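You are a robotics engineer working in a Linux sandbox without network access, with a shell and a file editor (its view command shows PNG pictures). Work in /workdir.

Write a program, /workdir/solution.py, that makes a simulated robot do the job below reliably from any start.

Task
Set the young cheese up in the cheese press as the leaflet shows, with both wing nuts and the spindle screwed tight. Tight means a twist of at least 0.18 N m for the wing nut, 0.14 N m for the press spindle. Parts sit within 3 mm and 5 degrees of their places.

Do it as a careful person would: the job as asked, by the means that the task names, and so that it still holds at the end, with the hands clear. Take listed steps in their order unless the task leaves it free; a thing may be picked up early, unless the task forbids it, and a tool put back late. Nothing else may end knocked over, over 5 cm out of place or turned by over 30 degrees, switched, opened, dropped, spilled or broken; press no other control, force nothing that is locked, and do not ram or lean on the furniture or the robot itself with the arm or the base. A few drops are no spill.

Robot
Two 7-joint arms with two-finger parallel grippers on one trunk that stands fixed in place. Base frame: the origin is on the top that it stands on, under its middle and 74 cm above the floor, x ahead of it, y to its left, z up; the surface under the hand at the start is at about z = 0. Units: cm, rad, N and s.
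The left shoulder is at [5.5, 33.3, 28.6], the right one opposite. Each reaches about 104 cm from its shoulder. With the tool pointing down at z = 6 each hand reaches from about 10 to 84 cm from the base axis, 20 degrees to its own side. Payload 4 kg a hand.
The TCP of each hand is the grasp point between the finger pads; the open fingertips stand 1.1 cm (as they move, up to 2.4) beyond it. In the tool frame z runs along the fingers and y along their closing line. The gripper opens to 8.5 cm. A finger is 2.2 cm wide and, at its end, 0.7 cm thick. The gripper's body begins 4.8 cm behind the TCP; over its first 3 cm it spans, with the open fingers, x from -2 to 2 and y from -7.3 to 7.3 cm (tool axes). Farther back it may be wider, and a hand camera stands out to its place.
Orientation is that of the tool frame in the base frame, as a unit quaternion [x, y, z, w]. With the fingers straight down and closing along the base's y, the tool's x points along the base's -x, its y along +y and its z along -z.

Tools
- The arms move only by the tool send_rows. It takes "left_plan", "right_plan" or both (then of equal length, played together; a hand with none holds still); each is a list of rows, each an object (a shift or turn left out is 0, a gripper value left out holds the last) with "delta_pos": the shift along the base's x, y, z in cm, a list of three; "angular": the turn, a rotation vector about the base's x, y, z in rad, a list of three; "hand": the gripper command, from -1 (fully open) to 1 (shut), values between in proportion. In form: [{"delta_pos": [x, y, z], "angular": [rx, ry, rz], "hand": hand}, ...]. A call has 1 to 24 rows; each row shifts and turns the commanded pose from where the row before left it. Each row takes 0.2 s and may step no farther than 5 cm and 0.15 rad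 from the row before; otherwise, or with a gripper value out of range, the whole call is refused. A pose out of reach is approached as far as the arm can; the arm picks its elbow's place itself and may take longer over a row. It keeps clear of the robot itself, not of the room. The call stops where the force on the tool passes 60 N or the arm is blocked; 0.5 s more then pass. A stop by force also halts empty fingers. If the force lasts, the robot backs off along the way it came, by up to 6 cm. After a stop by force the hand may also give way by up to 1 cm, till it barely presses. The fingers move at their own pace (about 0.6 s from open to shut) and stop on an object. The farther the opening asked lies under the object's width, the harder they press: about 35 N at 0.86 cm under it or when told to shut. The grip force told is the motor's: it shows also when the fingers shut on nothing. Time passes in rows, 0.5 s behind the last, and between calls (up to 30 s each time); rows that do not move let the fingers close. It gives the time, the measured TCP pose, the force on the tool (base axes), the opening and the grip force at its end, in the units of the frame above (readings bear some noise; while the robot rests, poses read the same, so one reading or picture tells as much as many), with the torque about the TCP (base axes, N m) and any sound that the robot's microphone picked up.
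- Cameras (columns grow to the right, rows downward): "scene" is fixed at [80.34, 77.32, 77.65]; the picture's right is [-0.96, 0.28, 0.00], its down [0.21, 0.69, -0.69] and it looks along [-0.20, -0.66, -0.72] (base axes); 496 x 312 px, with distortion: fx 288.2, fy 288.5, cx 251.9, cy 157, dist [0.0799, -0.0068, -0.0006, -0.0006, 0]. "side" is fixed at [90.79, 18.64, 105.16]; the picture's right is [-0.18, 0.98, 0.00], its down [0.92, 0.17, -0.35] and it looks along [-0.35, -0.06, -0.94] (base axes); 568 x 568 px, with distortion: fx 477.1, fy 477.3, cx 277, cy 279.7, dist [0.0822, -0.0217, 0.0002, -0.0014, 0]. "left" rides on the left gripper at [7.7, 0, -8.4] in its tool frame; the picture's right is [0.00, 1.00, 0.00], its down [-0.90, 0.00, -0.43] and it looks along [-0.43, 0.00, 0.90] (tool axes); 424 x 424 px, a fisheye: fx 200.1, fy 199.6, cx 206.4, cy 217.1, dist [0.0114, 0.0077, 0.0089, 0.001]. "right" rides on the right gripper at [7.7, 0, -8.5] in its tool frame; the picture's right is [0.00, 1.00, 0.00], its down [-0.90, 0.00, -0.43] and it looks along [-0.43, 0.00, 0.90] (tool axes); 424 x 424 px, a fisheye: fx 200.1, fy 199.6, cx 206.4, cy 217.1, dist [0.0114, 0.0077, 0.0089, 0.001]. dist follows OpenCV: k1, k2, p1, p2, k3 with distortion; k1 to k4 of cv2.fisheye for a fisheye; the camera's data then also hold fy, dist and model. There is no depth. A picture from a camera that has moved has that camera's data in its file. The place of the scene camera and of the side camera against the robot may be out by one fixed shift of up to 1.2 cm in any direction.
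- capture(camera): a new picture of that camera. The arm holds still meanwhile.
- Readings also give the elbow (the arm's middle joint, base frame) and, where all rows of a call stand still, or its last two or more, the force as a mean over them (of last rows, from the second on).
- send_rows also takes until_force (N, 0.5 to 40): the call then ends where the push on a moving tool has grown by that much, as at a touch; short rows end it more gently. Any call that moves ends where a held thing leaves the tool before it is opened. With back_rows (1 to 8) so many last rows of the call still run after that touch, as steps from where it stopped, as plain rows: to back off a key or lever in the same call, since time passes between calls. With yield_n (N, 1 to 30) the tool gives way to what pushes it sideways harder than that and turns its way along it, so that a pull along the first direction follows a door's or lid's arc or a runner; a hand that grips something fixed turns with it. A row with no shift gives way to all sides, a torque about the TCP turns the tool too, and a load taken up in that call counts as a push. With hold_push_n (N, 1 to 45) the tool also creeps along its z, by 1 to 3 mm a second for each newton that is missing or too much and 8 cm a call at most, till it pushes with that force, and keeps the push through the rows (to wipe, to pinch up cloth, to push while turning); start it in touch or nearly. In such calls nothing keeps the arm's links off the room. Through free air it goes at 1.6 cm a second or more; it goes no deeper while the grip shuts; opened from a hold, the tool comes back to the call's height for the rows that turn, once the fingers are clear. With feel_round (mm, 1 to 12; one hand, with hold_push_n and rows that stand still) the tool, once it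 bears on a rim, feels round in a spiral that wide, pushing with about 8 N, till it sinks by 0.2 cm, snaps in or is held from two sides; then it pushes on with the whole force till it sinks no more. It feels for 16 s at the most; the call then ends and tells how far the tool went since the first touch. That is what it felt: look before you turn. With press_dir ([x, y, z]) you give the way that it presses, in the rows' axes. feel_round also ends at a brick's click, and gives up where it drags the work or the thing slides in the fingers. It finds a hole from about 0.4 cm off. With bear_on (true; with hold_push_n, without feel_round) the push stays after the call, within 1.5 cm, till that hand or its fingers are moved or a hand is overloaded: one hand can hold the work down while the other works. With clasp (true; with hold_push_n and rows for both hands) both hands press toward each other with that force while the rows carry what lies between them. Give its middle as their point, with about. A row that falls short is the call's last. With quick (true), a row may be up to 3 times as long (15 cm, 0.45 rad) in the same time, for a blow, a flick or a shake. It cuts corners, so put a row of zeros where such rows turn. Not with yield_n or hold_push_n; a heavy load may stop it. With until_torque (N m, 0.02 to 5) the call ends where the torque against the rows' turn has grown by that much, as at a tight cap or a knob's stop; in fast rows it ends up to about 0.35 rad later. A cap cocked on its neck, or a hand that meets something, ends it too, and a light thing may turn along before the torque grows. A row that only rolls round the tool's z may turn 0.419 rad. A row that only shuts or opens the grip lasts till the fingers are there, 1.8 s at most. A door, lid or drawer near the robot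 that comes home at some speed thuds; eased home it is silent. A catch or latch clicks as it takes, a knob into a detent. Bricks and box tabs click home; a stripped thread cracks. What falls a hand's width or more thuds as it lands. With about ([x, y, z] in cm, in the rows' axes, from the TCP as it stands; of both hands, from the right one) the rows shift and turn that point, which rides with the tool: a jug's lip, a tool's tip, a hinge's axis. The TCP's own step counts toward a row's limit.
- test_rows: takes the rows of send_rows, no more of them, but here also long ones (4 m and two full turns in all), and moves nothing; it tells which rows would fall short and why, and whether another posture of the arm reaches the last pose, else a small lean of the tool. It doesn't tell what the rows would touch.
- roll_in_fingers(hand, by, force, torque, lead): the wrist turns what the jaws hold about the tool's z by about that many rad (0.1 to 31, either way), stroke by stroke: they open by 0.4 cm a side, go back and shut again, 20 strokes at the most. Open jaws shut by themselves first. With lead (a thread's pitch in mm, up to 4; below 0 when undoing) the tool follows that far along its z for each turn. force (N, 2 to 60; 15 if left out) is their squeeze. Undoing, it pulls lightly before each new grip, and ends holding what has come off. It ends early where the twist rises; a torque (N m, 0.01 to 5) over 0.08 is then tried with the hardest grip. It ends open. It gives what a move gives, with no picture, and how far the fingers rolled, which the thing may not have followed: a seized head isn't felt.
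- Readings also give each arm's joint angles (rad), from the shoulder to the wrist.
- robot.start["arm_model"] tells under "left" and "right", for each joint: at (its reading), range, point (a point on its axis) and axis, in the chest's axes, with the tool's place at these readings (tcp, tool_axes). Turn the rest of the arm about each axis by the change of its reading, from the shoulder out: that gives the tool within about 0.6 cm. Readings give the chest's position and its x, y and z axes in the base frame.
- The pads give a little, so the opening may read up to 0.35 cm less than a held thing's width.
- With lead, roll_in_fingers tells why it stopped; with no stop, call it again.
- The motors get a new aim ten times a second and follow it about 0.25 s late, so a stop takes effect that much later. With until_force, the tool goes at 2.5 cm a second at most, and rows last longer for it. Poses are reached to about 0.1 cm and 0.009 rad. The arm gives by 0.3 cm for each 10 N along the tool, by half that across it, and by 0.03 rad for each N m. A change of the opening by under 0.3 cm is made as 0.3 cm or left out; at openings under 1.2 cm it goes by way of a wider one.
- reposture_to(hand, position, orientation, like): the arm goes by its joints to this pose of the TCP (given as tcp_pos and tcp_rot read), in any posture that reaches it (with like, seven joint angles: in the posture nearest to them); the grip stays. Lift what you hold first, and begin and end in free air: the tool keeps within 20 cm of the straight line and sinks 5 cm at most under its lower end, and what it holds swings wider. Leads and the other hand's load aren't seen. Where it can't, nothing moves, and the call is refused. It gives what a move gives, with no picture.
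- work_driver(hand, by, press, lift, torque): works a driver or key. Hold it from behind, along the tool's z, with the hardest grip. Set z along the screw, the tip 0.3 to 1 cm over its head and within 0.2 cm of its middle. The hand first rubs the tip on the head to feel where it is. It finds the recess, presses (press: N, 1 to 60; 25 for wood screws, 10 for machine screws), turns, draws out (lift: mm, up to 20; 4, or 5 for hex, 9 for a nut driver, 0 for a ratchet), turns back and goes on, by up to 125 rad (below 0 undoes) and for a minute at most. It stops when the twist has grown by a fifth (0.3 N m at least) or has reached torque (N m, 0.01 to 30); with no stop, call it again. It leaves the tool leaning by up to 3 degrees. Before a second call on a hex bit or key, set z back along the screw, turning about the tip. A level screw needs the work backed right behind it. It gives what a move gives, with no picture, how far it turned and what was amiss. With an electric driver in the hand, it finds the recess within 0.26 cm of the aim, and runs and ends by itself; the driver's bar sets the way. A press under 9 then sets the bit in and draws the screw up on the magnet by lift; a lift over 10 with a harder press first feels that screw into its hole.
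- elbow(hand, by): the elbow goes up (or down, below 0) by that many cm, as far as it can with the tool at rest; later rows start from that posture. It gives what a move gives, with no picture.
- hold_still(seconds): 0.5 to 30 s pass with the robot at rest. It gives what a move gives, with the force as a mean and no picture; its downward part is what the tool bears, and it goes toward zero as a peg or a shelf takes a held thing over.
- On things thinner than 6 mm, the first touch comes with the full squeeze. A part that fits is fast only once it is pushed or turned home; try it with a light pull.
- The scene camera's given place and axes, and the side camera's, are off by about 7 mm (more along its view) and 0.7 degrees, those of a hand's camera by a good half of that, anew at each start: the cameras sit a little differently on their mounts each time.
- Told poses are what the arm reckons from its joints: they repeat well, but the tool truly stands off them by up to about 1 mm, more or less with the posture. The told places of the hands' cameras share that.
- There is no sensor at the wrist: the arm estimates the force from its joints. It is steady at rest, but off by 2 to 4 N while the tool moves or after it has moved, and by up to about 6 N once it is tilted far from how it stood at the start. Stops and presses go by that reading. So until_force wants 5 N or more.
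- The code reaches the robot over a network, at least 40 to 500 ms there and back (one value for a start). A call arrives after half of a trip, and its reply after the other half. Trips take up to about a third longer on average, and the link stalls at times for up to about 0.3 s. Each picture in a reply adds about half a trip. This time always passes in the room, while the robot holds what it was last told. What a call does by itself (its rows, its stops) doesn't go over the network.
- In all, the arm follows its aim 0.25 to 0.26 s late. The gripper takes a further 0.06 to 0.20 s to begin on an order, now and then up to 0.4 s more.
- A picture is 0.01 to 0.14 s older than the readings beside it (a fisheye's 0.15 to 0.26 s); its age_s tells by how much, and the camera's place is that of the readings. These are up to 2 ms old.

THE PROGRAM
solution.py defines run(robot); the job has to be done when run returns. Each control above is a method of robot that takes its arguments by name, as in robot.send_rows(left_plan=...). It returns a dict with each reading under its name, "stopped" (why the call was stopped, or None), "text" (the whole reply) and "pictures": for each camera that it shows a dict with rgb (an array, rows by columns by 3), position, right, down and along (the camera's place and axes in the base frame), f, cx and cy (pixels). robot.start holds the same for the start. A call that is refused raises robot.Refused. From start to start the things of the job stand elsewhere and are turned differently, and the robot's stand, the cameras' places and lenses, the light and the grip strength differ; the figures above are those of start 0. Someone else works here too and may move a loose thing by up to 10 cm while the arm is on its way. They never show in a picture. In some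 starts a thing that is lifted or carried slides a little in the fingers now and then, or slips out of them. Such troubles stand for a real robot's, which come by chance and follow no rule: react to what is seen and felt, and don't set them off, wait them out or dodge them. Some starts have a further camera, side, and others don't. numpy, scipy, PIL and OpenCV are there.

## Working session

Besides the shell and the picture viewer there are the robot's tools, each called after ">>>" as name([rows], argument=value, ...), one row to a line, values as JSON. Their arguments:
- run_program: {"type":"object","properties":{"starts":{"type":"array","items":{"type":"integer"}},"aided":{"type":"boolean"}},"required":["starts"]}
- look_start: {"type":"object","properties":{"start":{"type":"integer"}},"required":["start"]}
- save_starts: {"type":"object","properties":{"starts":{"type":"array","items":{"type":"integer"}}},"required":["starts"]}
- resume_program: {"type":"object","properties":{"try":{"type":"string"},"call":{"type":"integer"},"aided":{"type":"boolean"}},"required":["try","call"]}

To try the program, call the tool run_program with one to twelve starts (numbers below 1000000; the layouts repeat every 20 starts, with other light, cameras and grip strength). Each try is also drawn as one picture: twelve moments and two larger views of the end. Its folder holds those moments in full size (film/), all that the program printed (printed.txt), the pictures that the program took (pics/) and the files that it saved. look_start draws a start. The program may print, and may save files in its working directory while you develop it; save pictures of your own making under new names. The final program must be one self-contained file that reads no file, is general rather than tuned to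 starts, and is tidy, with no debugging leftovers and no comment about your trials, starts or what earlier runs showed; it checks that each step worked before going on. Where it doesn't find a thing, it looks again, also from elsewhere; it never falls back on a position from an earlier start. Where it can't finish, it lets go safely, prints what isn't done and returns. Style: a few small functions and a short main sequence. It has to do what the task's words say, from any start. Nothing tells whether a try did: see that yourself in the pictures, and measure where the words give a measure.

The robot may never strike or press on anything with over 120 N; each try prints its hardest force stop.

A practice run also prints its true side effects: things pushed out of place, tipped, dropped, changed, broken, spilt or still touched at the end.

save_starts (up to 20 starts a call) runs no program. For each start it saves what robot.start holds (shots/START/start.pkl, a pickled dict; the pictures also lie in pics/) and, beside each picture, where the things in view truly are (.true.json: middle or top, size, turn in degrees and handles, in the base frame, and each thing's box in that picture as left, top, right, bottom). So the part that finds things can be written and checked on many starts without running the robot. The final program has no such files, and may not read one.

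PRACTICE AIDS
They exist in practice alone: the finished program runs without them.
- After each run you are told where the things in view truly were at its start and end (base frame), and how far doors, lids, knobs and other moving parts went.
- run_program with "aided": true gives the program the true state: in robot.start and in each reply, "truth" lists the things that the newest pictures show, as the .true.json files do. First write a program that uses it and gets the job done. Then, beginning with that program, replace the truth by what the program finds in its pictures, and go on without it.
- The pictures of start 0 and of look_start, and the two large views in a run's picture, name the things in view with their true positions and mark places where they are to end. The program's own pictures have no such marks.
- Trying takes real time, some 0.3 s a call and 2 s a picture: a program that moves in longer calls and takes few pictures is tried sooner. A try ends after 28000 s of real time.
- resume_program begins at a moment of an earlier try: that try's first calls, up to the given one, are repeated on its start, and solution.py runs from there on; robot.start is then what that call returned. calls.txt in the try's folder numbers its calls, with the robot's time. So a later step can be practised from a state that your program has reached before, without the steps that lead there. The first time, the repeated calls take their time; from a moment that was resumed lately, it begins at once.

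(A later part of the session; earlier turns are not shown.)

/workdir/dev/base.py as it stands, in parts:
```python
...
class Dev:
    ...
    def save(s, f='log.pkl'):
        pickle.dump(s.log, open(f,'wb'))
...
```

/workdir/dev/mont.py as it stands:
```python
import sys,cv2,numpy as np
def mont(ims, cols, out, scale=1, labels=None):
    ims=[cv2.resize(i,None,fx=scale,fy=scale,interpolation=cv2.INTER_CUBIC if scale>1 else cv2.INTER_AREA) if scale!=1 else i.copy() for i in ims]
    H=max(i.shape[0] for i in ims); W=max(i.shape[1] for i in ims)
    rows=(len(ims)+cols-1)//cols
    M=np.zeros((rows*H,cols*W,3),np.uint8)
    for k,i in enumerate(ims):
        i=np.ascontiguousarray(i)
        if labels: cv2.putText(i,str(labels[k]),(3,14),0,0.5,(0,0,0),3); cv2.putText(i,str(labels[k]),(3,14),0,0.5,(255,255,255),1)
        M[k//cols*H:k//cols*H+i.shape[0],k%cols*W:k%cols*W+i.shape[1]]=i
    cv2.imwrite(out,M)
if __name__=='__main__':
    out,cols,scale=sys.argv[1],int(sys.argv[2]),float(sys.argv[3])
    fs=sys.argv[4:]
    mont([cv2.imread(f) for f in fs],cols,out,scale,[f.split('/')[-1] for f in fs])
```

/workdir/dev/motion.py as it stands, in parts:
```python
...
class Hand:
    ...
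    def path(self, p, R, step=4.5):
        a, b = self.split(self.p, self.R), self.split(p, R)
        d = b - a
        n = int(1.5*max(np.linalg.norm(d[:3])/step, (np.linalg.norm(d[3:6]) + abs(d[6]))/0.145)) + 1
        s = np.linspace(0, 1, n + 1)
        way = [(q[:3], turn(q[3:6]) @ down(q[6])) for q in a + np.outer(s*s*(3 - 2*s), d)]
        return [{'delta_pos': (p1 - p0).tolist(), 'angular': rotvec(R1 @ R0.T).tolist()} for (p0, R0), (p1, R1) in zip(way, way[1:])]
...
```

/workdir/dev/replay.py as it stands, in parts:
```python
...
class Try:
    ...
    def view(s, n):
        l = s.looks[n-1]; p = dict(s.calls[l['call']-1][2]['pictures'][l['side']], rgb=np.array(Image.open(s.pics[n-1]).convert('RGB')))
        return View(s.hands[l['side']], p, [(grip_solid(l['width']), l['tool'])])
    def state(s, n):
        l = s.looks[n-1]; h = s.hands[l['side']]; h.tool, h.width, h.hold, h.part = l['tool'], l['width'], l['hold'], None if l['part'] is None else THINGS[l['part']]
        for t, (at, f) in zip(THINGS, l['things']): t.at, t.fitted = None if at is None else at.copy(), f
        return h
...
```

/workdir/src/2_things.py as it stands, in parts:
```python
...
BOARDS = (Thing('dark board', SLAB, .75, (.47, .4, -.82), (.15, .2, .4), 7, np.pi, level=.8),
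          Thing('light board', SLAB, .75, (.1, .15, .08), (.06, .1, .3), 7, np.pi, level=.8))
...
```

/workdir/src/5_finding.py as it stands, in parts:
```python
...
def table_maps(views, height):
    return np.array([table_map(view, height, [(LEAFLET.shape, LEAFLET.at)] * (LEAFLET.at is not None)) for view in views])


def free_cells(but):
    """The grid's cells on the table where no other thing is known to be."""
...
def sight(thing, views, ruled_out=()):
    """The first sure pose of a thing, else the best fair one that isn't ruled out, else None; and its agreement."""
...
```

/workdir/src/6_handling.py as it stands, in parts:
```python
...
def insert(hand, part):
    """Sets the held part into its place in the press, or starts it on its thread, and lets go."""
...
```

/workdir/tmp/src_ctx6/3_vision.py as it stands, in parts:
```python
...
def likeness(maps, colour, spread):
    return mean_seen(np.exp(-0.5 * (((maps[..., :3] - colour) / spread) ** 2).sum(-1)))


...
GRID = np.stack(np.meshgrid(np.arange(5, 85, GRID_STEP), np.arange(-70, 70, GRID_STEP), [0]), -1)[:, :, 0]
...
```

```bash
cd /workdir && cat src/5_*.py
```

```text
# ---------------------------------------------------------------- finding things

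def others(but):
    return [thing for thing in THINGS if thing.at is not None and thing is not but]


def blockers(but, place):
    """The things that may hide one that is at this place."""
    return [(t.shape, t.at) for t in others(but) if norm((t.middle - place)[:2]) < t.shape.radius + but.shape.radius + 3]


def table_maps(views, height):
    return np.array([table_map(view, height, [(LEAFLET.shape, LEAFLET.at)] * (LEAFLET.at is not None)) for view in views])


def free_cells(but):
    """The grid's cells on the table where no other thing is known to be."""
    taken = np.zeros(GRID.shape[:2], np.uint8)
    for thing in others(but):
        if thing is not PRESS:
            cells = (apply(thing.at, thing.shape.corners) - GRID[0, 0])[:, :2] / GRID_STEP
            cv2.fillConvexPoly(taken, cv2.convexHull(cells.astype(np.int32)), 1)
    return TABLE & (maximum_filter(taken, 7) == 0)


def places_for(thing, views):
    """Where to look for a thing: first at its last place, then where its colour shows."""
    if thing.at is not None:
        yield np.r_[thing.middle[:2], max(thing.underside - 0.8, 0)]
    yield from spots(thing, table_maps(views, thing.level), free_cells(thing))[:8]


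def enough(thing, ruled_out):
    """The agreement at which a thing counts as seen; a little less for each place that has been searched in vain."""
    return thing.sure * 0.97 ** len(ruled_out)


def sight(thing, views, ruled_out=()):
    """The first sure pose of a thing, else the best fair one that isn't ruled out, else None; and its agreement."""
    best = None, 0.7 * thing.sure
    for spot in places_for(thing, views):
        showing = [view for view in views if view.shows(spot[None] + 2 * Z)[0]]
        if len(showing) < min(2, len(views)):
            continue
        nearest = sorted(showing, key=lambda view: norm(view.camera[:3, 3] - spot))[:4]
        at, fit = locate(thing, spot, nearest, blockers(thing, spot))
        dev('  guess', thing.name, at[:3, 3], round(tilt(at)), round(fit, 2))  #dev
        if fit >= enough(thing, ruled_out):
            return at, fit
        if fit > best[1] and all(norm(apply(at, thing.shape.middle) - place) > 3 for place in ruled_out):
            best = at, fit
    return best


def recheck(thing, views, slack):
    """A thing's pose and agreement, supposing that it has hardly moved."""
    hiding = blockers(thing, thing.middle)
    at = refine(thing.shape, thing.at, views, slack, blockers=hiding)
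    fit = agreement(thing.shape, at, views, hiding)[0]
    dev('  recheck', thing.name, at[:3, 3] - thing.at[:3, 3], round(tilt(at), 1), round(fit, 2))  #dev
    return at, fit


def follow_press(views, height=8):
    """Brings the pose of the press, and of all that is fitted in it, up to date; it is truest at the given height."""
    at, fit = recheck(PRESS, views, (.5, .5, 0, .004, .004, .05))
    at = turned(at, apply(at, height * Z), swing(at[:3, 2], Z))
    if fit < PRESS.sure:
        at, fit = sight(PRESS, views)
    if fit < PRESS.sure:
        raise Setback('the press is not where it was')
    if at[:3, 0] @ PRESS.at[:3, 0] < 0:
        at = at @ pose(spin=np.pi * Z)
    for part in PARTS:
        if part.fitted:
            part.at = at @ inv(PRESS.at) @ part.at
    PRESS.at = at


def survey(hands, attempt):
    """Views of the whole table, from other places at each attempt."""
    views = []
    for hand, other in hands, hands[::-1]:
        other.travel(other.berth)
        hand.fingers(8.5)
        x, wide = ((50, 0), (60, 6), (43, -6))[attempt % 3]
        own = [hand.look_down(np.array([x, (y + wide) * hand.outward, 26]), turn)
               for y, turn in ((42, -1), (42, 1), (18, 1), (18, -1))]
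        hand.tint = hand.tint + table_tint(own)
        hand.travel(hand.berth)
        views += own
    TABLE[table_top(table_maps(views, 2)) & (GRID[..., 0] > 20)] = True
    return views


def calibrate(hand):
    """Finds how the camera sits on the hand, from views of the press and of the hand's own pads."""
    shots = []
    for turn, height, back in (1.4, 26, 0), (0, 28, 5), (-1.4, 26, 0), (-.7, 19, 2), (.7, 19, 2):
        view = hand.look_down(PRESS.at[:3, 3] + height * Z, turn, back)
        shots.append((view, copy(view), hand.tool))
        shots[-1][1].blockers = []
    hand.travel(hand.berth)
    at, moved, hand.mount = PRESS.at, np.zeros(12), np.eye(4)
    for stage, reach in enumerate((*np.geomspace(8, 1.5, 20), 3, 2, 1.5, 1, 1)):
        rows = [misfits(view, PRESS.shape, at, reach) for view, _, _ in shots]
        if stage >= 20:
            rows += [misfits(bare, OPEN_PADS, tool, reach) * np.repeat([0, 1], [6, 8]) for _, bare, tool in shots]
        step = best_step(np.vstack(rows), [1, 1, 0, 0, 0, .1] + [.5] * 3 + [.01] * 3, moved, reach)
        at, moved, hand.mount = nudged(PRESS.shape, at, step), moved + step, hand.mount @ pose(step[6:9], step[9:])
    views = [view for view, _, _ in shots]
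    on_pads = np.mean([agreement(OPEN_PADS, tool, [bare])[0] for _, bare, tool in shots])
    dev('mount', hand.side, hand.mount[:3, 3], spin_of(hand.mount) * 57, at[:3, 3], on_pads, round(agreement(PRESS.shape, at, views)[0], 2))  #dev
    if agreement(PRESS.shape, at, views)[0] + on_pads < 1.12:
        raise Setback(f'the views of the {hand.side} camera do not agree on the press')
    PRESS.at = at
    return views[:3]


def find_leaflet(views):
    """The pose of the leaflet behind the press, or None: first the line of its foot, then its place along that."""
    def evidence(at):
        return agreement(LEAFLET.shape, at, views)[1]

    starts = product(np.arange(10, PRESS.at[0, 3] - 12, 2), np.arange(-.3, .31, .1))
    feet = [refine(LEAFLET.shape, pose([x, PRESS.at[1, 3], 0], yaw * Z), views[::2], (2, 0, 0, 0, 0, .1), reaches=(5, 3, 2, 1))
            for x, yaw in starts]
    at = max((at @ pose(y * Y) for at in sorted(feet, key=evidence)[-2:] for y in np.arange(-20, 20, 0.4)), key=evidence)
    at = refine(LEAFLET.shape, at, views, (1, 1, 0, 0, 0, .1))
    dev('leaflet', at[:3, 3], heading(at[:, 0]) * 57, *agreement(LEAFLET.shape, at, views))  #dev
    return at if agreement(LEAFLET.shape, at, views)[0] >= LEAFLET.sure else None


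def find_holder(views):
    """The pose of the spindle's holder, which stands near one end of the light board, or None."""
    places = [BOARDS[1].at @ pose(y * Y) for y in (-8.5, 8.5) if BOARDS[1].at is not None]
    found = [(agreement(HOLDER.shape, at, views, blockers(HOLDER, at[:3, 3]))[0], at) for at in places]
    dev('holder', [(round(f, 2), at[:2, 3]) for f, at in found])  #dev
    return max(found + [(HOLDER.sure, None)], key=lambda f: f[0])[1]


def take_stock(views):
    """Finds the rough poses of the parts that are still loose, the sure ones first; then the boards and the holder."""
    loose = [thing for thing in THINGS if isinstance(thing, Part) and not thing.fitted]
    for part in loose:
        part.at = None
    for part in loose:
        at, fit = sight(part, views)
        part.at = at if fit >= part.sure else None
    for thing in *(part for part in loose if part.at is None), *BOARDS:
        thing.at = sight(thing, views)[0]
    HOLDER.at = find_holder(views)


def get_bearings(hands):
    """Finds the press, the cameras' true places, the leaflet and the parts."""
    for attempt in range(4):
        try:
            views = survey(hands, attempt)
            PRESS.at = sight(PRESS, views)[0]
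            if PRESS.at is None:
                raise Setback('the press is not to be seen')
            views += calibrate(hands[0]) + calibrate(hands[1])
            LEAFLET.at = find_leaflet(views)
            if LEAFLET.at is None and attempt == 0:
                raise Setback('the leaflet is not to be seen')
            return take_stock(views)
        except Setback as setback:
            print('Looking again:', setback)
    raise Failure('the press was not found')


def hand_for(hands, place):
    """The hand that is to work at a place; the other one makes room."""
    side = place[1] - PRESS.at[1, 3]
    hand, other = sorted(hands, key=lambda h: -h.outward * side if abs(side) > 9 else norm(h.tool[:3, 3] - place))
    other.travel(other.berth)
    if hand.elbow_out:
        hand.travel(hand.berth)
        with suppress(Failure):
            hand.untwist()
    return hand


def seat_of(part, height=None):
    """The pose of a part's place in the press; if a height is given, with its underside there."""
    seat = PRESS.at @ pose([part.seat[0], 0, part.seat[1] if height is None else height])
    if part.guide is not PRESS:
        seat[:2, 3] = part.guide.middle[:2]
    return seat


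def sight_in_press(part, views):
    """The pose and agreement of a part, supposing that it is in its place or on its thread."""
    seat, steps = seat_of(part), np.arange(-2, 3) / 10
    family = [seat @ pose(spin=yaw * Z) for yaw in np.arange(0, part.period + 0.01, 0.12)]
    shifts = box(steps, steps, np.arange(0, TURNS * part.lead + 0.1, 0.1))
    at, fit = search(part.shape, [family], views, shifts, 0.1, (.3, .3, .3, .1, .1, .3), blockers=blockers(part, seat[:3, 3]))
    dev('  in press', part.name, (at - seat)[:3, 3], round(tilt(at), 1), round(fit, 2))  #dev
    return at, fit


def find(hands, part):
    """Looks at a part from close by till its pose is sure; returns the hand and its views."""
    ruled_out, surveys = [], 0
    for _ in range(8):
        if part.at is None and surveys == 3:
            break
        if part.at is None:
            surveys += 1
            views = survey(hands, surveys)
            follow_press(views)
            take_stock(views)
            part.at = sight(part, views, ruled_out)[0]
            continue
        place = part.middle
        hand = hand_for(hands, place)
        hand.fingers(8.5)
        turns = (-2, 0, 2) if hand.split(hand.tool)[6] < 0 else (2, 0, -2)
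        views = [hand.look_down(place + 7 * Z, turn) for turn in turns]
        if norm((place - PRESS.at[:3, 3])[:2]) < 8:
            follow_press(views)
            at, fit = sight_in_press(part, views)
            if fit >= part.sure:
                part.at = at
                return hand, views
        ruled_out.append(place)
        part.at, fit = sight(part, views, ruled_out)
        if fit >= enough(part, ruled_out) and norm((part.middle - place)[:2]) < 3:
            return hand, views
    raise Failure(f'the {part.name} was not found')
```

```bash
cd /workdir && cat src/6_*.py src/7_*.py; cat dev/footer.py; cat dev/r11.py; cat dev/s1.sh
```

```text
# ---------------------------------------------------------------- handling the parts

# A grip is a tool pose and the width of the part between the fingers.

def fallen(part):
    return tilt(part.at) > 58


def axial_grips(part, pitches=(0,)):
    """The grips that hold a part along its axis, or pitched off it about the fingers' ends."""
    tips, width = part.grip
    rolls = np.arange(0, 2 * np.pi - 0.01, part.period or np.pi / 12)
    for roll, pitch in product(rolls, pitches):
        ends = part.at @ downward((tips + 0.6) * Z, roll) @ pose(spin=pitch * Y)
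        yield ends @ pose((0.6 - reach_of_tips(width)) * Z), width


def side_grips(part):
    """The grips that hold a fallen part from above, and leave its top free for the other hand."""
    (heights, width), axis = part.pinch, part.at[:3, 2]
    if part in NUTS:
        closings = [unit(part.at[:3, 0] * [1, 1, 0])] if abs(part.at[2, 0]) < 0.5 else []
    elif tilt(part.at) < 160:
        closings = [unit(np.cross(Z, axis))]
    else:
        closings = [part.at[:3, :2] @ [np.cos(a), np.sin(a)] for a in np.arange(0, np.pi, np.pi / 8)]
    for height, y in product(heights, closings + [-y for y in closings]):
        place, z = apply(part.at, height * Z), unit(-Z + axis * max(axis[2], 0))
        depth = min(1, place[2] - part.underside - 0.08)
        yield aimed(place + z * (depth - reach_of_tips(width)), z, np.cross(y, z)), width


def pinch_on(points):
    """Where the fingers meet the points (in a frame at the middle of their ends), or None if the pinch would
    squeeze them out: either their bulk or their widest place has to lie well between the pads."""
    x, y, z = points.T
    inner, outer = (y[(abs(x) < 1.1 + margin) & (z < 0.6 + margin)] for margin in (-0.35, 0.1))
    near = np.hypot(x, z) < 2.4
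    if len(inner) < 6 or not near.any() or np.ptp(outer) > 6.5:
        return None
    if np.ptp(inner) > np.ptp(outer) - 0.2 or (abs(x[near].mean()) < 0.7 and z[near].mean() < 0.35):
        return outer.min(), outer.max()


def rough_grips(part, shares):
    """Grips that hold a part anyhow, off its middle by these shares of its radius."""
    cloud = apply(part.at, part.shape.cloud)
    yaws = heading(part.at[:, 0]) + np.arange(0, 2 * np.pi, np.pi / 8)
    for yaw, pitch, share in product(yaws, np.arange(-.9, .91, .15), shares):
        height = max(part.underside + 0.85 + 0.5 * abs(pitch), cloud[:, 2].max() - 3.5)
        ends = downward([*part.middle[:2], height], yaw) @ pose(share * part.shape.radius * X, pitch * Y)
        if sides := pinch_on(apply(inv(ends), cloud)):
            yield ends @ pose([0, np.mean(sides), 0.6 - reach_of_tips(np.ptp(sides))]), np.ptp(sides)


def roomiest(hand, part, grips, axis=Z, yaw=0, play=PLAY, utmost=71):
    """Of these grips, one that has room and is in reach; the nearer to the axis and the yaw the better."""
    points, ranked = np.vstack([obstacles(part), boards_beside(part)]), []
    for tool, width in grips:
        turn = hand.split(tool)[6]
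        if abs(turn) < 2.5 and all(hand.reaches(tool @ pose(-back * Z), utmost) for back in (0, 5)):
            room, askew = clearance(tool, width + play, points), norm(swing(-axis, tool[:3, 2]))
            if room > 0.15 and (hand.part or clearance(tool, width, points) > 0):
                merit = min(room, 1.5) - 0.15 * abs(turn - yaw) - abs(tool[2, 1]) - 5 * askew - 0.5 * width
                ranked.append((merit, (tool, width)))
    if not ranked:
        raise Setback(f'there is no room for the gripper at the {part.name}')
    dev('roomiest', part.name, len(ranked), *[(round(clearance(t, w + play, points), 2), round(w, 1), hand.split(t)) for _, (t, w) in [max(ranked, key=lambda r: r[0])]][0])  #dev
    return max(ranked, key=lambda r: r[0])[1]


def make_sure(part, view, share):
    """Checks that a part shows where it is thought to be, with this share of the agreement that would be sure."""
    fit = agreement(part.shape, part.at, [view], blockers(part, part.middle))[0]
    dev('  last view', round(fit, 2))  #dev
    if fit < share * part.sure:
        raise Setback(f'the {part.name} has moved')


def approach(hand, part, views, grip):
    """Brings the open fingers round a part, making sure on the way that it is still there."""
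    (tool, width), seen = grip, copy(part)
    hand.fingers(width + PLAY)
    hand.travel(hand.above(tool @ pose(-5 * Z)))
    for back, share in (5, 0.55), (0, 0.3):
        correction = pose(part.middle - seen.middle) if fallen(seen) else part.at @ inv(seen.at)
        if hand.move(correction @ tool @ pose(-back * Z), 1, until_force=9):
            SNAGS.append(hand.fingertips())
            raise Setback(f'the hand met something on its way to the {part.name}')
        views = views + [hand.look()]
        part.at = recheck(part, views, (.2, .2, .2, .05, .05, .05))[0]
        make_sure(part, views[-1], share)


def take(hand, part, views, grip, way, **doubt):
    """Grips a part and draws it out along the way; if it does not come, the next grip will be another."""
    approach(hand, part, views, grip)
    lying, tips = part.at, hand.fingertips()
    gripped = hand.close_on(part, grip[1], **doubt)
    if not gripped or hand.move(pose(way) @ hand.tool, 1, until_force=15) or hand.grip_force < 1:
        hand.part, part.at = None, lying
        SNAGS.append(tips)
        raise Setback(f'the fingers did not get the {part.name} off its place')


def check_hold(hand, views):
    """Sees how the part sits in the fingers now: as it was, turned about its axis, or swung and slid."""
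    part, axes = hand.part, hand.tool[:3, :3]
    sideways = 0.1 if part in NUTS and len(views) == 1 else 0.8  # one view hardly tells how far off a small part is
    firm, loose = (.01, .05, .1, .02, .02, .05), (sideways / 4, .05, .2, .02, .1, .05)
    rolls = [part.at @ pose(spin=roll * Z) for roll in np.arange(-15, 16) / 25 if abs(roll) <= part.period / 2]
    pitches = [nudged(part.shape, part.at, np.r_[0, 0, 0, 0, pitch, 0], axes) for pitch in np.arange(-6, 7) / 10]
    slides = box(np.arange(-sideways, sideways + .01, .1), [0], np.arange(-.8, 2, .1)) @ axes.T
    at = refine(part.shape, part.at, views, firm, axes)
    fit = agreement(part.shape, at, views)[0]
    dev('  held', (apply(at, part.shape.middle) - part.middle) @ axes, spin_of(at @ inv(part.at)) @ axes * 57, round(fit, 2))  #dev
    for family, shifts, slack in (rolls, np.zeros((1, 3)), firm), (pitches, slides, loose):
        other, other_fit = search(part.shape, [family], views, shifts, 0.1, slack, axes)
        if other_fit > fit + 0.12:
            at, fit = other, other_fit
            dev('  slid', (apply(at, part.shape.middle) - part.middle) @ axes, spin_of(at @ inv(part.at)) @ axes * 57, round(fit, 2))  #dev
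    if fit < 0.7 * part.sure:
        raise Setback(f'the {part.name} does not sit right in the fingers')
    part.at, hand.hold = at, inv(hand.tool) @ at


def hand_over(giver, taker):
    """Passes a part that is held from the side to the other hand, which takes it along its axis."""
    part, axis = giver.part, giver.hold[:3, 2]
    lean = np.arctan2(abs(axis[0]), -axis[2]) / 2
    z, x = np.array([[0, -np.sin(lean), -np.cos(lean)], [0, -np.cos(lean), np.sin(lean)]]) * [1, giver.outward, 1]
    giver.travel(giver.above(aimed([52, 25 * giver.outward, 17 + 7 * lean], z, np.copysign(1, axis[0]) * x)))
    views, holder = [giver.look()], (Solid([box(*b.T) for b in gripper_boxes(giver.width)]), giver.tool)
    tool = max((tool for tool, _ in axial_grips(part)), key=lambda tool: tool[0, 0])
    tool_on_part = inv(part.at) @ (aimed(tool[:3, 3], tool[:3, 2], X) if part in NUTS else tool)
    taker.fingers(8.5)
    taker.travel(part.at @ tool_on_part @ pose(-10 * Z))
    for back in 7, 5, 0:
        if taker.move(part.at @ tool_on_part @ pose(-back * Z), 1, until_force=12):
            raise Setback(f'the hands met at the {part.name}')
        views.append(taker.look())
        views[-1].blockers.append(holder)
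        if back == 7:
            check_hold(giver, views)
            taker.fingers(part.grip[1] + PLAY)
        part.at = recheck(part, views, (.3, .3, .3, .1, .1, .1))[0]
        giver.hold = inv(giver.tool) @ part.at
    make_sure(part, views[-1], 0.55)
    if not taker.close_on(part, part.grip[1]):
        raise Setback(f'the {taker.side} hand missed the {part.name}')
    giver.let_go()
    giver.move(giver.berth)
    part.at = taker.tool @ taker.hold


def pick_out(hands, part, views):
    """Takes a part out of a cramped place, with the least awkward grip that either hand has room for."""
    for shares, (hand, other) in product(([0], [-.15, .15, -.3, .3], [-.5, .5, -.75, .75, -.95, .95]), (hands, hands[::-1])):
        try:
            grip = roomiest(hand, part, rough_grips(part, shares), utmost=72)
        except Setback:
            continue
        other.travel(other.berth)
        return take(hand, part, views, grip, -6 * grip[0][:3, 2], doubt=(-9, 1.2))


def fetch(hands, hand, part, views):
    """Picks a part up; returns the hand that then holds it along its axis."""
    other = hands[hand is hands[0]]
    if part in (MOULD, CHEESE, DISC) and tilt(part.at) > 90:
        part.at = turned(part.at, part.middle, np.pi * part.at[:3, 0])
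    from_the_side = fallen(part)
    grips = side_grips(part) if from_the_side else axial_grips(part, (0, -.17, .17, -.35, .35))
    try:
        grip = roomiest(hand, part, grips, part.at[:3, 2])
    except Setback:
        pick_out((hand, other), part, views)
        raise Setback(f'the {part.name} cannot be gripped properly as it lies') from None
    take(hand, part, views, grip, 3 * Z)
    if from_the_side:
        hand_over(hand, other)
        return other
    return hand


def take_aim(hand, part):
    """Sees where the press, the guide and the held part are."""
    view = hand.look()
    check_hold(hand, [view])
    follow_press([view], part.entry)
    if part.guide is not PRESS:
        part.guide.at = recheck(part.guide, [view], (.1, .1, 0, 0, 0, .005))[0]


def depth_for(hand, part):
    """The height in the press at which the held part is to be let go."""
    tips = min(apply(inv(hand.hold), box(*finger.T))[:, 2].min() for finger in gripper_boxes(hand.width)[:2])
    return max(part.seat[1] + TURNS * part.lead, part.tips_above - tips)


def lower(hand, part, goal):
    """Lowers the held part from over its place, feeling for the way in if it meets a rim; tells whether it is in."""
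    depth = depth_for(hand, part)
    hand.settle(goal(part.entry + 0.25))
    touched = hand.move(goal(depth - 0.3 * bool(part.lead)), 0.25, until_force=6)
    dev('lowered', part.name, touched, part.at[2, 3] - depth)  #dev
    if part.at[2, 3] > depth + 0.22 and part is not CHEESE:
        before = hand.tool[:3, 3].copy()  #dev
        hand.send([{}] * 2, hold_push_n=8, feel_round=4)
        dev('felt', hand.tool[:3, 3] - before, part.at[2, 3] - depth)  #dev
    return part.at[2, 3] < depth + 0.22


def start_thread(hand, part):
    """Gives the held part half a turn on its thread; tells whether it then holds against a light pull."""
    hand.send([row(spin=-np.pi / 22 * Z)] * 22, hold_push_n=4, until_torque=0.4, about=[*(part.at - hand.tool)[:2, 3], 0])
    before = hand.tool[2, 3]
    hand.send([row(0.15 * Z)] * 5 + [{}], until_force=10)
    dev('pulled', part.name, hand.tool[2, 3] - before)  #dev
    return hand.tool[2, 3] < before + 0.4


def insert(hand, part):
    """Sets the held part into its place in the press, or starts it on its thread, and lets go."""
    seat = seat_of(part, depth_for(hand, part))
    yaws = np.arange(0, 2 * np.pi, np.pi if part is CROSSBAR else np.pi / 12)
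    grips = [(seat @ pose(spin=yaw * Z) @ inv(hand.hold), hand.width) for yaw in yaws]
    yawed = inv(seat) @ roomiest(hand, part, grips, yaw=1.5 if part.lead else 0, play=1)[0] @ hand.hold

    def goal(height):
        return seat_of(part, height) @ yawed @ inv(hand.hold)

    hand.travel(hand.above(goal(part.entry + 3)))
    for _ in range(3):
        take_aim(hand, part)
        hand.travel(hand.above(goal(part.entry + 3)))
        hand.move(goal(part.entry + 2), 2)
        take_aim(hand, part)
        if lower(hand, part, goal) and (not part.lead or start_thread(hand, part)):
            hand.let_go()
            part.at[2, 3] = part.seat[1] + TURNS * part.lead
            return
        hand.move(pose((part.entry + 3 - part.at[2, 3]) * Z) @ hand.tool, 1)
    raise Setback(f'the {part.name} would not go in')


def wind_on(hand, slack):
    """Turns on in small steps; tells whether the twist grows to well over what counts as tight."""
    for step in range(25):
        dev('    twist', round(hand.twist - slack, 2), end='')  #dev
        if hand.twist - slack > 0.55:
            return True
        if step > 4 and hand.twist - slack < 0.1:
            break
        hand.send([row(spin=-0.03 * Z)], until_torque=1)
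    return False


def tighten(hand, part, views):
    """Screws a part that is on its thread down, stroke by stroke, till it is tight."""
    (stroke, opening), width = part.stroke, 2 * part.shape.corners[:, 0].max()
    part.at, part.tight = turned(part.at, part.middle, swing(part.at[:3, 2], Z)), False
    grips = [(pose(0.4 * Z) @ tool, width) for tool, _ in axial_grips(part)]
    approach(hand, part, views, roomiest(hand, part, grips, yaw=stroke / 2))
    place, over = hand.tool[:3, 3].copy(), hand.tool[2, 3] - part.at[2, 3]
    for n in range(round(3 * np.pi * TURNS / stroke)):
        slack, turn = hand.twist, hand.split(hand.tool)[6] + stroke / 2
        sink = np.clip(place[2] - over - part.seat[1], 0, part.lead * max(turn, 0) / (2 * np.pi))
        rows = [row(place - hand.tool[:3, 3]), *finger_rows(opening)] + [row(-sink / 20 * Z, -max(turn, 0) / 20 * Z)] * 20
        stopped = hand.send(rows, until_torque=0.3)
        place[2] -= sink
        dev('  stroke', n, hand.tool[:3, 3] - place, slack, hand.twist, hand.width, stopped)  #dev
        part.tight = stopped and wind_on(hand, slack)
        if part.tight:
            break
        back = (stroke / 2 - hand.split(hand.tool)[6] + 0.3) // part.period * part.period
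        hand.send(finger_rows(width + PLAY) + [row(spin=back / 12 * Z)] * 12)
    part.at[2, 3] = place[2] - over
    hand.let_go()


# ---------------------------------------------------------------- the job

def in_place(part, play):
    """Whether a part is in its place in the press, or no more than play above it."""
    off = apply(inv(seat_of(part)), part.middle) - part.shape.middle
    dev('in place?', part.name, off, round(tilt(part.at), 1))  #dev
    return norm(off[:2]) < 0.7 and -0.45 < off[2] < 0.35 + play and tilt(part.at) < 10 + 10 * play


def free_spot(hand):
    """A spot of the table in easy reach of the hand that is well clear of all things and edges."""
    def room(points, enough):
        return np.minimum(KDTree(np.vstack(points)[:, :2]).query(cells[:, :2])[0], enough)

    cells = GRID[minimum_filter(TABLE, 50) & (abs(norm((GRID - hand.shoulder)[..., :2], axis=2) - 46) < 11)]
    edges = [apply(thing.at, thing.shape.points) for thing in (PRESS, *BOARDS) if thing.at is not None]
    detour = norm(cells - [52, 30 * hand.outward, 0], axis=1)
    return cells[np.argmax(room([obstacles(hand.part)], 11) + room(edges, 7) - 0.15 * detour)]


def recover(hand):
    """Sets down what the hand holds, on a free spot of the table, and draws the hand back."""
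    with suppress(Setback):
        if hand.part:
            hand.travel(hand.above(pose((free_spot(hand) - hand.part.middle) * [1, 1, 0]) @ hand.tool))
    with suppress(Setback):
        if hand.part:
            hand.move(pose(-hand.part.underside * Z) @ hand.tool, 0.5, until_force=5)
            hand.move(pose(0.8 * abs(hand.tool[2, 1]) * Z) @ hand.tool)  # room for the lower finger to open
    with suppress(Setback):
        hand.let_go()


def install(hands, part):
    """Looks at a part and does what it still needs, till it is seen to be in its place."""
    SNAGS.clear()
    setbacks = 0
    for attempt in range(14):
        try:
            if setbacks == 4:
                SNAGS.clear()
                setbacks = 0
                follow_press(survey(hands, attempt))
            hand, views = find(hands, part)
            if in_place(part, 0) and (part.tight or not part.lead):
                part.fitted = True
                return
            if part.lead and in_place(part, TURNS * part.lead):
                tighten(hand, part, views)
            else:
                insert(fetch(hands, hand, part, views), part)
        except Setback as setback:
            print(f'Trying the {part.name} again: {setback}')
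            setbacks += 1
            for hand in sorted(hands, key=lambda hand: hand.part is not None):
                recover(hand)
    raise Failure(f'the {part.name} could not be fitted')


def run(robot):
    hands = [Hand(robot, 'left'), Hand(robot, 'right')]
    try:
        for hand in hands:
            hand.untwist()
        get_bearings(hands)
        for part in PARTS:
            install(hands, part)
        print('The cheese is set up in the press.')
    except Failure as failure:
        print(f'Gave up: {failure}. Not done:', ', '.join(part.name for part in PARTS if not part.fitted))
    for hand in hands:
        with suppress(Setback):
            hand.travel(hand.berth)


# ================================================================ dev only
import pickle, time
np.set_printoptions(suppress=True, linewidth=170, precision=2)
_rec = {'calls': [], 'shots': 0, 't': 0}
def dev(*a, **k): print(*[round(float(x), 2) if isinstance(x, (float, np.floating)) else x for x in a], **k)
class _Proxy:
    def __init__(s, robot): s._r = robot; s.Refused = robot.Refused; s.start = robot.start
    def __getattr__(s, name):
        def call(**k):
            try: r = getattr(s._r, name)(**k)
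            except s.Refused as e: _rec['calls'].append((name, k, str(e))); print('REFUSED', name, e); raise
            q = dict(r); q['pictures'] = {c: {a: b for a, b in p.items() if a != 'rgb'} for c, p in r.get('pictures', {}).items()}
            _rec['calls'].append((name, k, q))
            if name == 'capture': _rec['shots'] += 1; print('[%d/%d]' % (len(_rec['calls']), _rec['shots']), end='')
            for l in r['text'].split('\n'):
                if 'sound' in l or 'hear' in l or 'felt' in l or 'feel' in l: print('TEXT', l[:200])
            if r.get('stopped') and 'asked' not in r['stopped']: print('STOP', len(_rec['calls']), r['stopped'][:110])
            return r
        return call
_look = Hand.look
_rec['looks'] = []
def _look2(hand):
    v = _look(hand)
    _rec['looks'].append(dict(call=len(_rec['calls']), side=hand.side, mount=hand.mount.copy(), tint=hand.tint.copy(), tool=hand.tool.copy(), width=hand.width,
        hold=hand.hold, part=THINGS.index(hand.part) if hand.part else None, things=[(None if t.at is None else t.at.copy(), getattr(t, 'fitted', False)) for t in THINGS]))
    return v
Hand.look = _look2
_run = run
def run(robot):
    import sys, io, traceback
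    out, log, t0 = sys.stdout, io.StringIO(), time.time()
    sys.stdout = log
    try: _run(_Proxy(robot))
    except Exception: traceback.print_exc(file=log); print('CRASH')
    finally:
        sys.stdout = out
        open('dev.txt', 'w').write(log.getvalue())
        pickle.dump({'start': {k: v for k, v in robot.start.items() if k != 'pictures'}, 'calls': _rec['calls'], 'looks': _rec['looks'], 'table': TABLE}, open('log.pkl', 'wb'))
        for l in log.getvalue().split('\n'):
            l = l.split(']')[-1] if l.startswith('[') and 'Trying' in l else l
            if any(w in l for w in ('Trying', 'Gave up', 'set up', 'CRASH', 'Error', 'Looking')): print(l[:130])
        print('calls', len(_rec['calls']), 'shots', _rec['shots'], 'real %.0f cpu %.0f mem %.0f' % (time.time() - t0, time.process_time(), __import__('resource').getrusage(0).ru_maxrss / 1e3))
import sys; sys.path.insert(0,'dev')
from replay import *
import core
last=[]; core.dev=lambda *a,**k:last.append(a)
for r in sys.argv[1:]:
    T=Try(r)
    if T.looks[13]['side']!='right': continue
    T.state(19); views=[T.view(n) for n in (1,2,3,4,5,6,7,8,9,10,11,14,15,16)]; tr=T.L['start']['truth']; out=[]
    for b,nm in zip(BOARDS,('mould parts board','spindle parts board')):
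        b.at=None; last.clear(); b.at,f=sight(b,views); t=[t for t in tr if t['name']==nm][0]; out+=[len(last),round(f,2),round(norm(b.middle[:2]-t['centre'][:2]),1)]
    print(r[4:],*out,find_holder(views) is not None,end=' | ',flush=True)
#!/bin/bash
# compact story of a run
for r in "$@"; do echo "=== $r"; grep -aE "Trying|roomiest|closed|in place\?|Gave|PICKED" runs/$r/dev.txt | uniq | sed -E -e 's/^(\[[0-9/]*\])*//' -e 's/Trying the [a-z ]* again: /!! /' -e 's/roomiest [a-z ]*/ room /' -e 's/in place\? [a-z ]*\[[^]]*\]/@/' -e 's/closed [a-z ]*/ cl /' -e 's/the [a-z ]* cannot be gripped properly as it lies/OUT/' | tr -s ' ' | cut -c1-70 | awk '{printf "%s |", $0} /!!|PICKED/{print ""}' | cut -c1-230; done
```

```bash
cd /workdir && export OMP_NUM_THREADS=1 && sed -i 's/out+=\[len(last),round(f,2),round(norm(b.middle\[:2\]-t\[.centre.\]\[:2\]),1)\]/out+=[len(last),round(f,2),None if b.at is None else round(norm(b.middle[:2]-t["centre"][:2]),1)]/' dev/r11.py && ls runs | tail -45 | tr '\n' ' ' && timeout 500 python3 dev/r11.py 024_start12 024_start13 025_start41 025_start12; python3 build.py; grep -c drop solution.py
```

```text
023_start2 023_start5 023_start7 023_start8 024_start12 024_start13 024_start14 024_start16 024_start17 024_start18 024_start6 024_start7 024_start8 024_start9 025_start12 025_start16 025_start18 025_start40 025_start41 025_start43 025_start44 025_start48 025_start57 025_start9 026_start40 027_start60 027_start61 027_start62 027_start63 027_start65 027_start66 027_start70 027_start71 027_start74 027_start79 028_start60 028_start61 028_start62 028_start63 028_start65 028_start66 028_start70 028_start71 028_start74 028_start79 start12 1 0.88 0.1 4 0.52 None False | start13 1 0.96 0.1 1 0.9 0.2 True | start41 1 0.96 0.1 4 0.52 None False | start12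 1 0.94 0.1 1 0.8 0.2 True | 1300 lines
0
```

```bash
cd /workdir && export OMP_NUM_THREADS=1 && cat dev/replay.py && cat > dev/r12.py <<'EOF'
import sys; sys.path.insert(0,'dev')
from replay import *
import core
from PIL import Image
r=sys.argv[1]
T=Try(r)
T.state(19); views=[T.view(n) for n in (1,2,3,4,5,6,7,8,9,10,11,14,15,16)]; tr=T.L['start']['truth']
for t in tr:
    if 'board' in t['name'] or 'holder' in t['name']: print(t)
b=BOARDS[1]; b.at=None
core.dev=print
print(sight(b,views))
m=table_maps(views,b.level)
al=likeness(m,b.colour,b.spread)
t=[t for t in tr if t['name']=='spindle parts board'][0]
d=norm(GRID[...,:2]-t['centre'][:2],axis=2)<9
print(np.nanmedian(m[:,d,:],axis=1))
col=np.nan_to_num(np.nanmedian(m[...,:3],0))
im=np.hstack([np.dstack([al]*3)*255, np.dstack([free_cells(b)]*3)*255, (col*[400,400,150]+128).clip(0,255)]).astype(np.uint8)
Image.fromarray(im).save('tmp/p1.png')
EOF
python3 dev/r12.py 025_start41
```

```text
"""Try(dir): .view(n) = View of shot n (1-based), .state(n) sets THINGS as they were at that shot, .truth(n)"""
from core import *
import core
from PIL import Image
def _dev(*a, **k): print(*[round(float(x), 2) if isinstance(x, (float, np.floating)) else x for x in a], **k)
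core.dev = dev = _dev
class Try:
    def __init__(s, d):
        d = glob.glob('runs/%s*' % d)[0]; s.L = pickle.load(open(d+'/log.pkl','rb')); s.looks = s.L['looks']; s.calls = s.L['calls']
        s.pics = sorted((f for f in glob.glob(d+'/pics/*.png') if not os.path.basename(f).startswith('000')), key=lambda f: int(os.path.basename(f).split('_')[0]))
        s.pics = s.pics[len(s.pics)-len(s.looks):]; s.hands = {}; TABLE[:] = s.L['table']
        for side in ('left', 'right'):
            h = s.hands[side] = Hand(types.SimpleNamespace(start=s.L['start']), side); l = ([l for l in s.looks if l['side'] == side] or s.looks)[-1]; h.mount, h.tint = l['mount'], l['tint']
    def view(s, n):
        l = s.looks[n-1]; p = dict(s.calls[l['call']-1][2]['pictures'][l['side']], rgb=np.array(Image.open(s.pics[n-1]).convert('RGB')))
        return View(s.hands[l['side']], p, [(grip_solid(l['width']), l['tool'])])
    def state(s, n):
        l = s.looks[n-1]; h = s.hands[l['side']]; h.tool, h.width, h.hold, h.part = l['tool'], l['width'], l['hold'], None if l['part'] is None else THINGS[l['part']]
        for t, (at, f) in zip(THINGS, l['things']): t.at, t.fitted = None if at is None else at.copy(), f
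        return h
    def truth(s, n): return s.calls[s.looks[n-1]['call']-1][2].get('truth', [])
{'name': 'mould parts board', 'centre': [48.3, -16.2, 0.8], 'size': [26.0, 29.6, 1.6], 'yaw': 98.0, 'tilt': 0, 'foot_top_z': [0.0, 1.6]}
{'name': 'spindle parts board', 'centre': [49.0, 38.5, 1.9], 'size': [26.0, 29.6, 3.8], 'yaw': 90.0, 'tilt': 0, 'foot_top_z': [0.0, 3.8]}
  guess light board [47.55 38.52 -0.  ] 0 0.52
  guess light board [ 51.53 -15.8   -0.  ] 0 0.42
  guess light board [ 57.7  -43.24  -0.  ] 0 0.35
  guess light board [ 41.4  -17.15  -0.  ] 0 0.42
(None, 0.5249999999999999)
[[ 0.11  0.18  0.11  0.42]
 [ 0.1   0.09  0.07  0.32]
 [ 0.09  0.02  0.12  0.19]
 [ 0.09  0.02  0.09  0.22]
 [  nan   nan   nan   nan]
 [  nan   nan   nan   nan]
 [  nan   nan   nan   nan]
 [ 0.57  0.73 -0.85  0.98]
 [ 0.09  0.01  0.07  0.18]
 [ 0.09  0.02  0.08  0.22]
 [ 0.09  0.02  0.09  0.22]
 [ 0.08  0.07  0.01  0.23]
 [ 0.08  0.05  0.07  0.15]
 [ 0.09  0.09  0.02  0.33]]
numpy/lib/_nanfunctions_impl.py:1216: RuntimeWarning: All-NaN slice encountered
  return fnb._ureduce(a, func=_nanmedian, keepdims=keepdims,
/workdir/dev/r12.py:18: RuntimeWarning: All-NaN slice encountered
  col=np.nan_to_num(np.nanmedian(m[...,:3],0))
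```

```bash
cd /workdir && cp -r src tmp/src_ctx7
```

```text
(no output)
```

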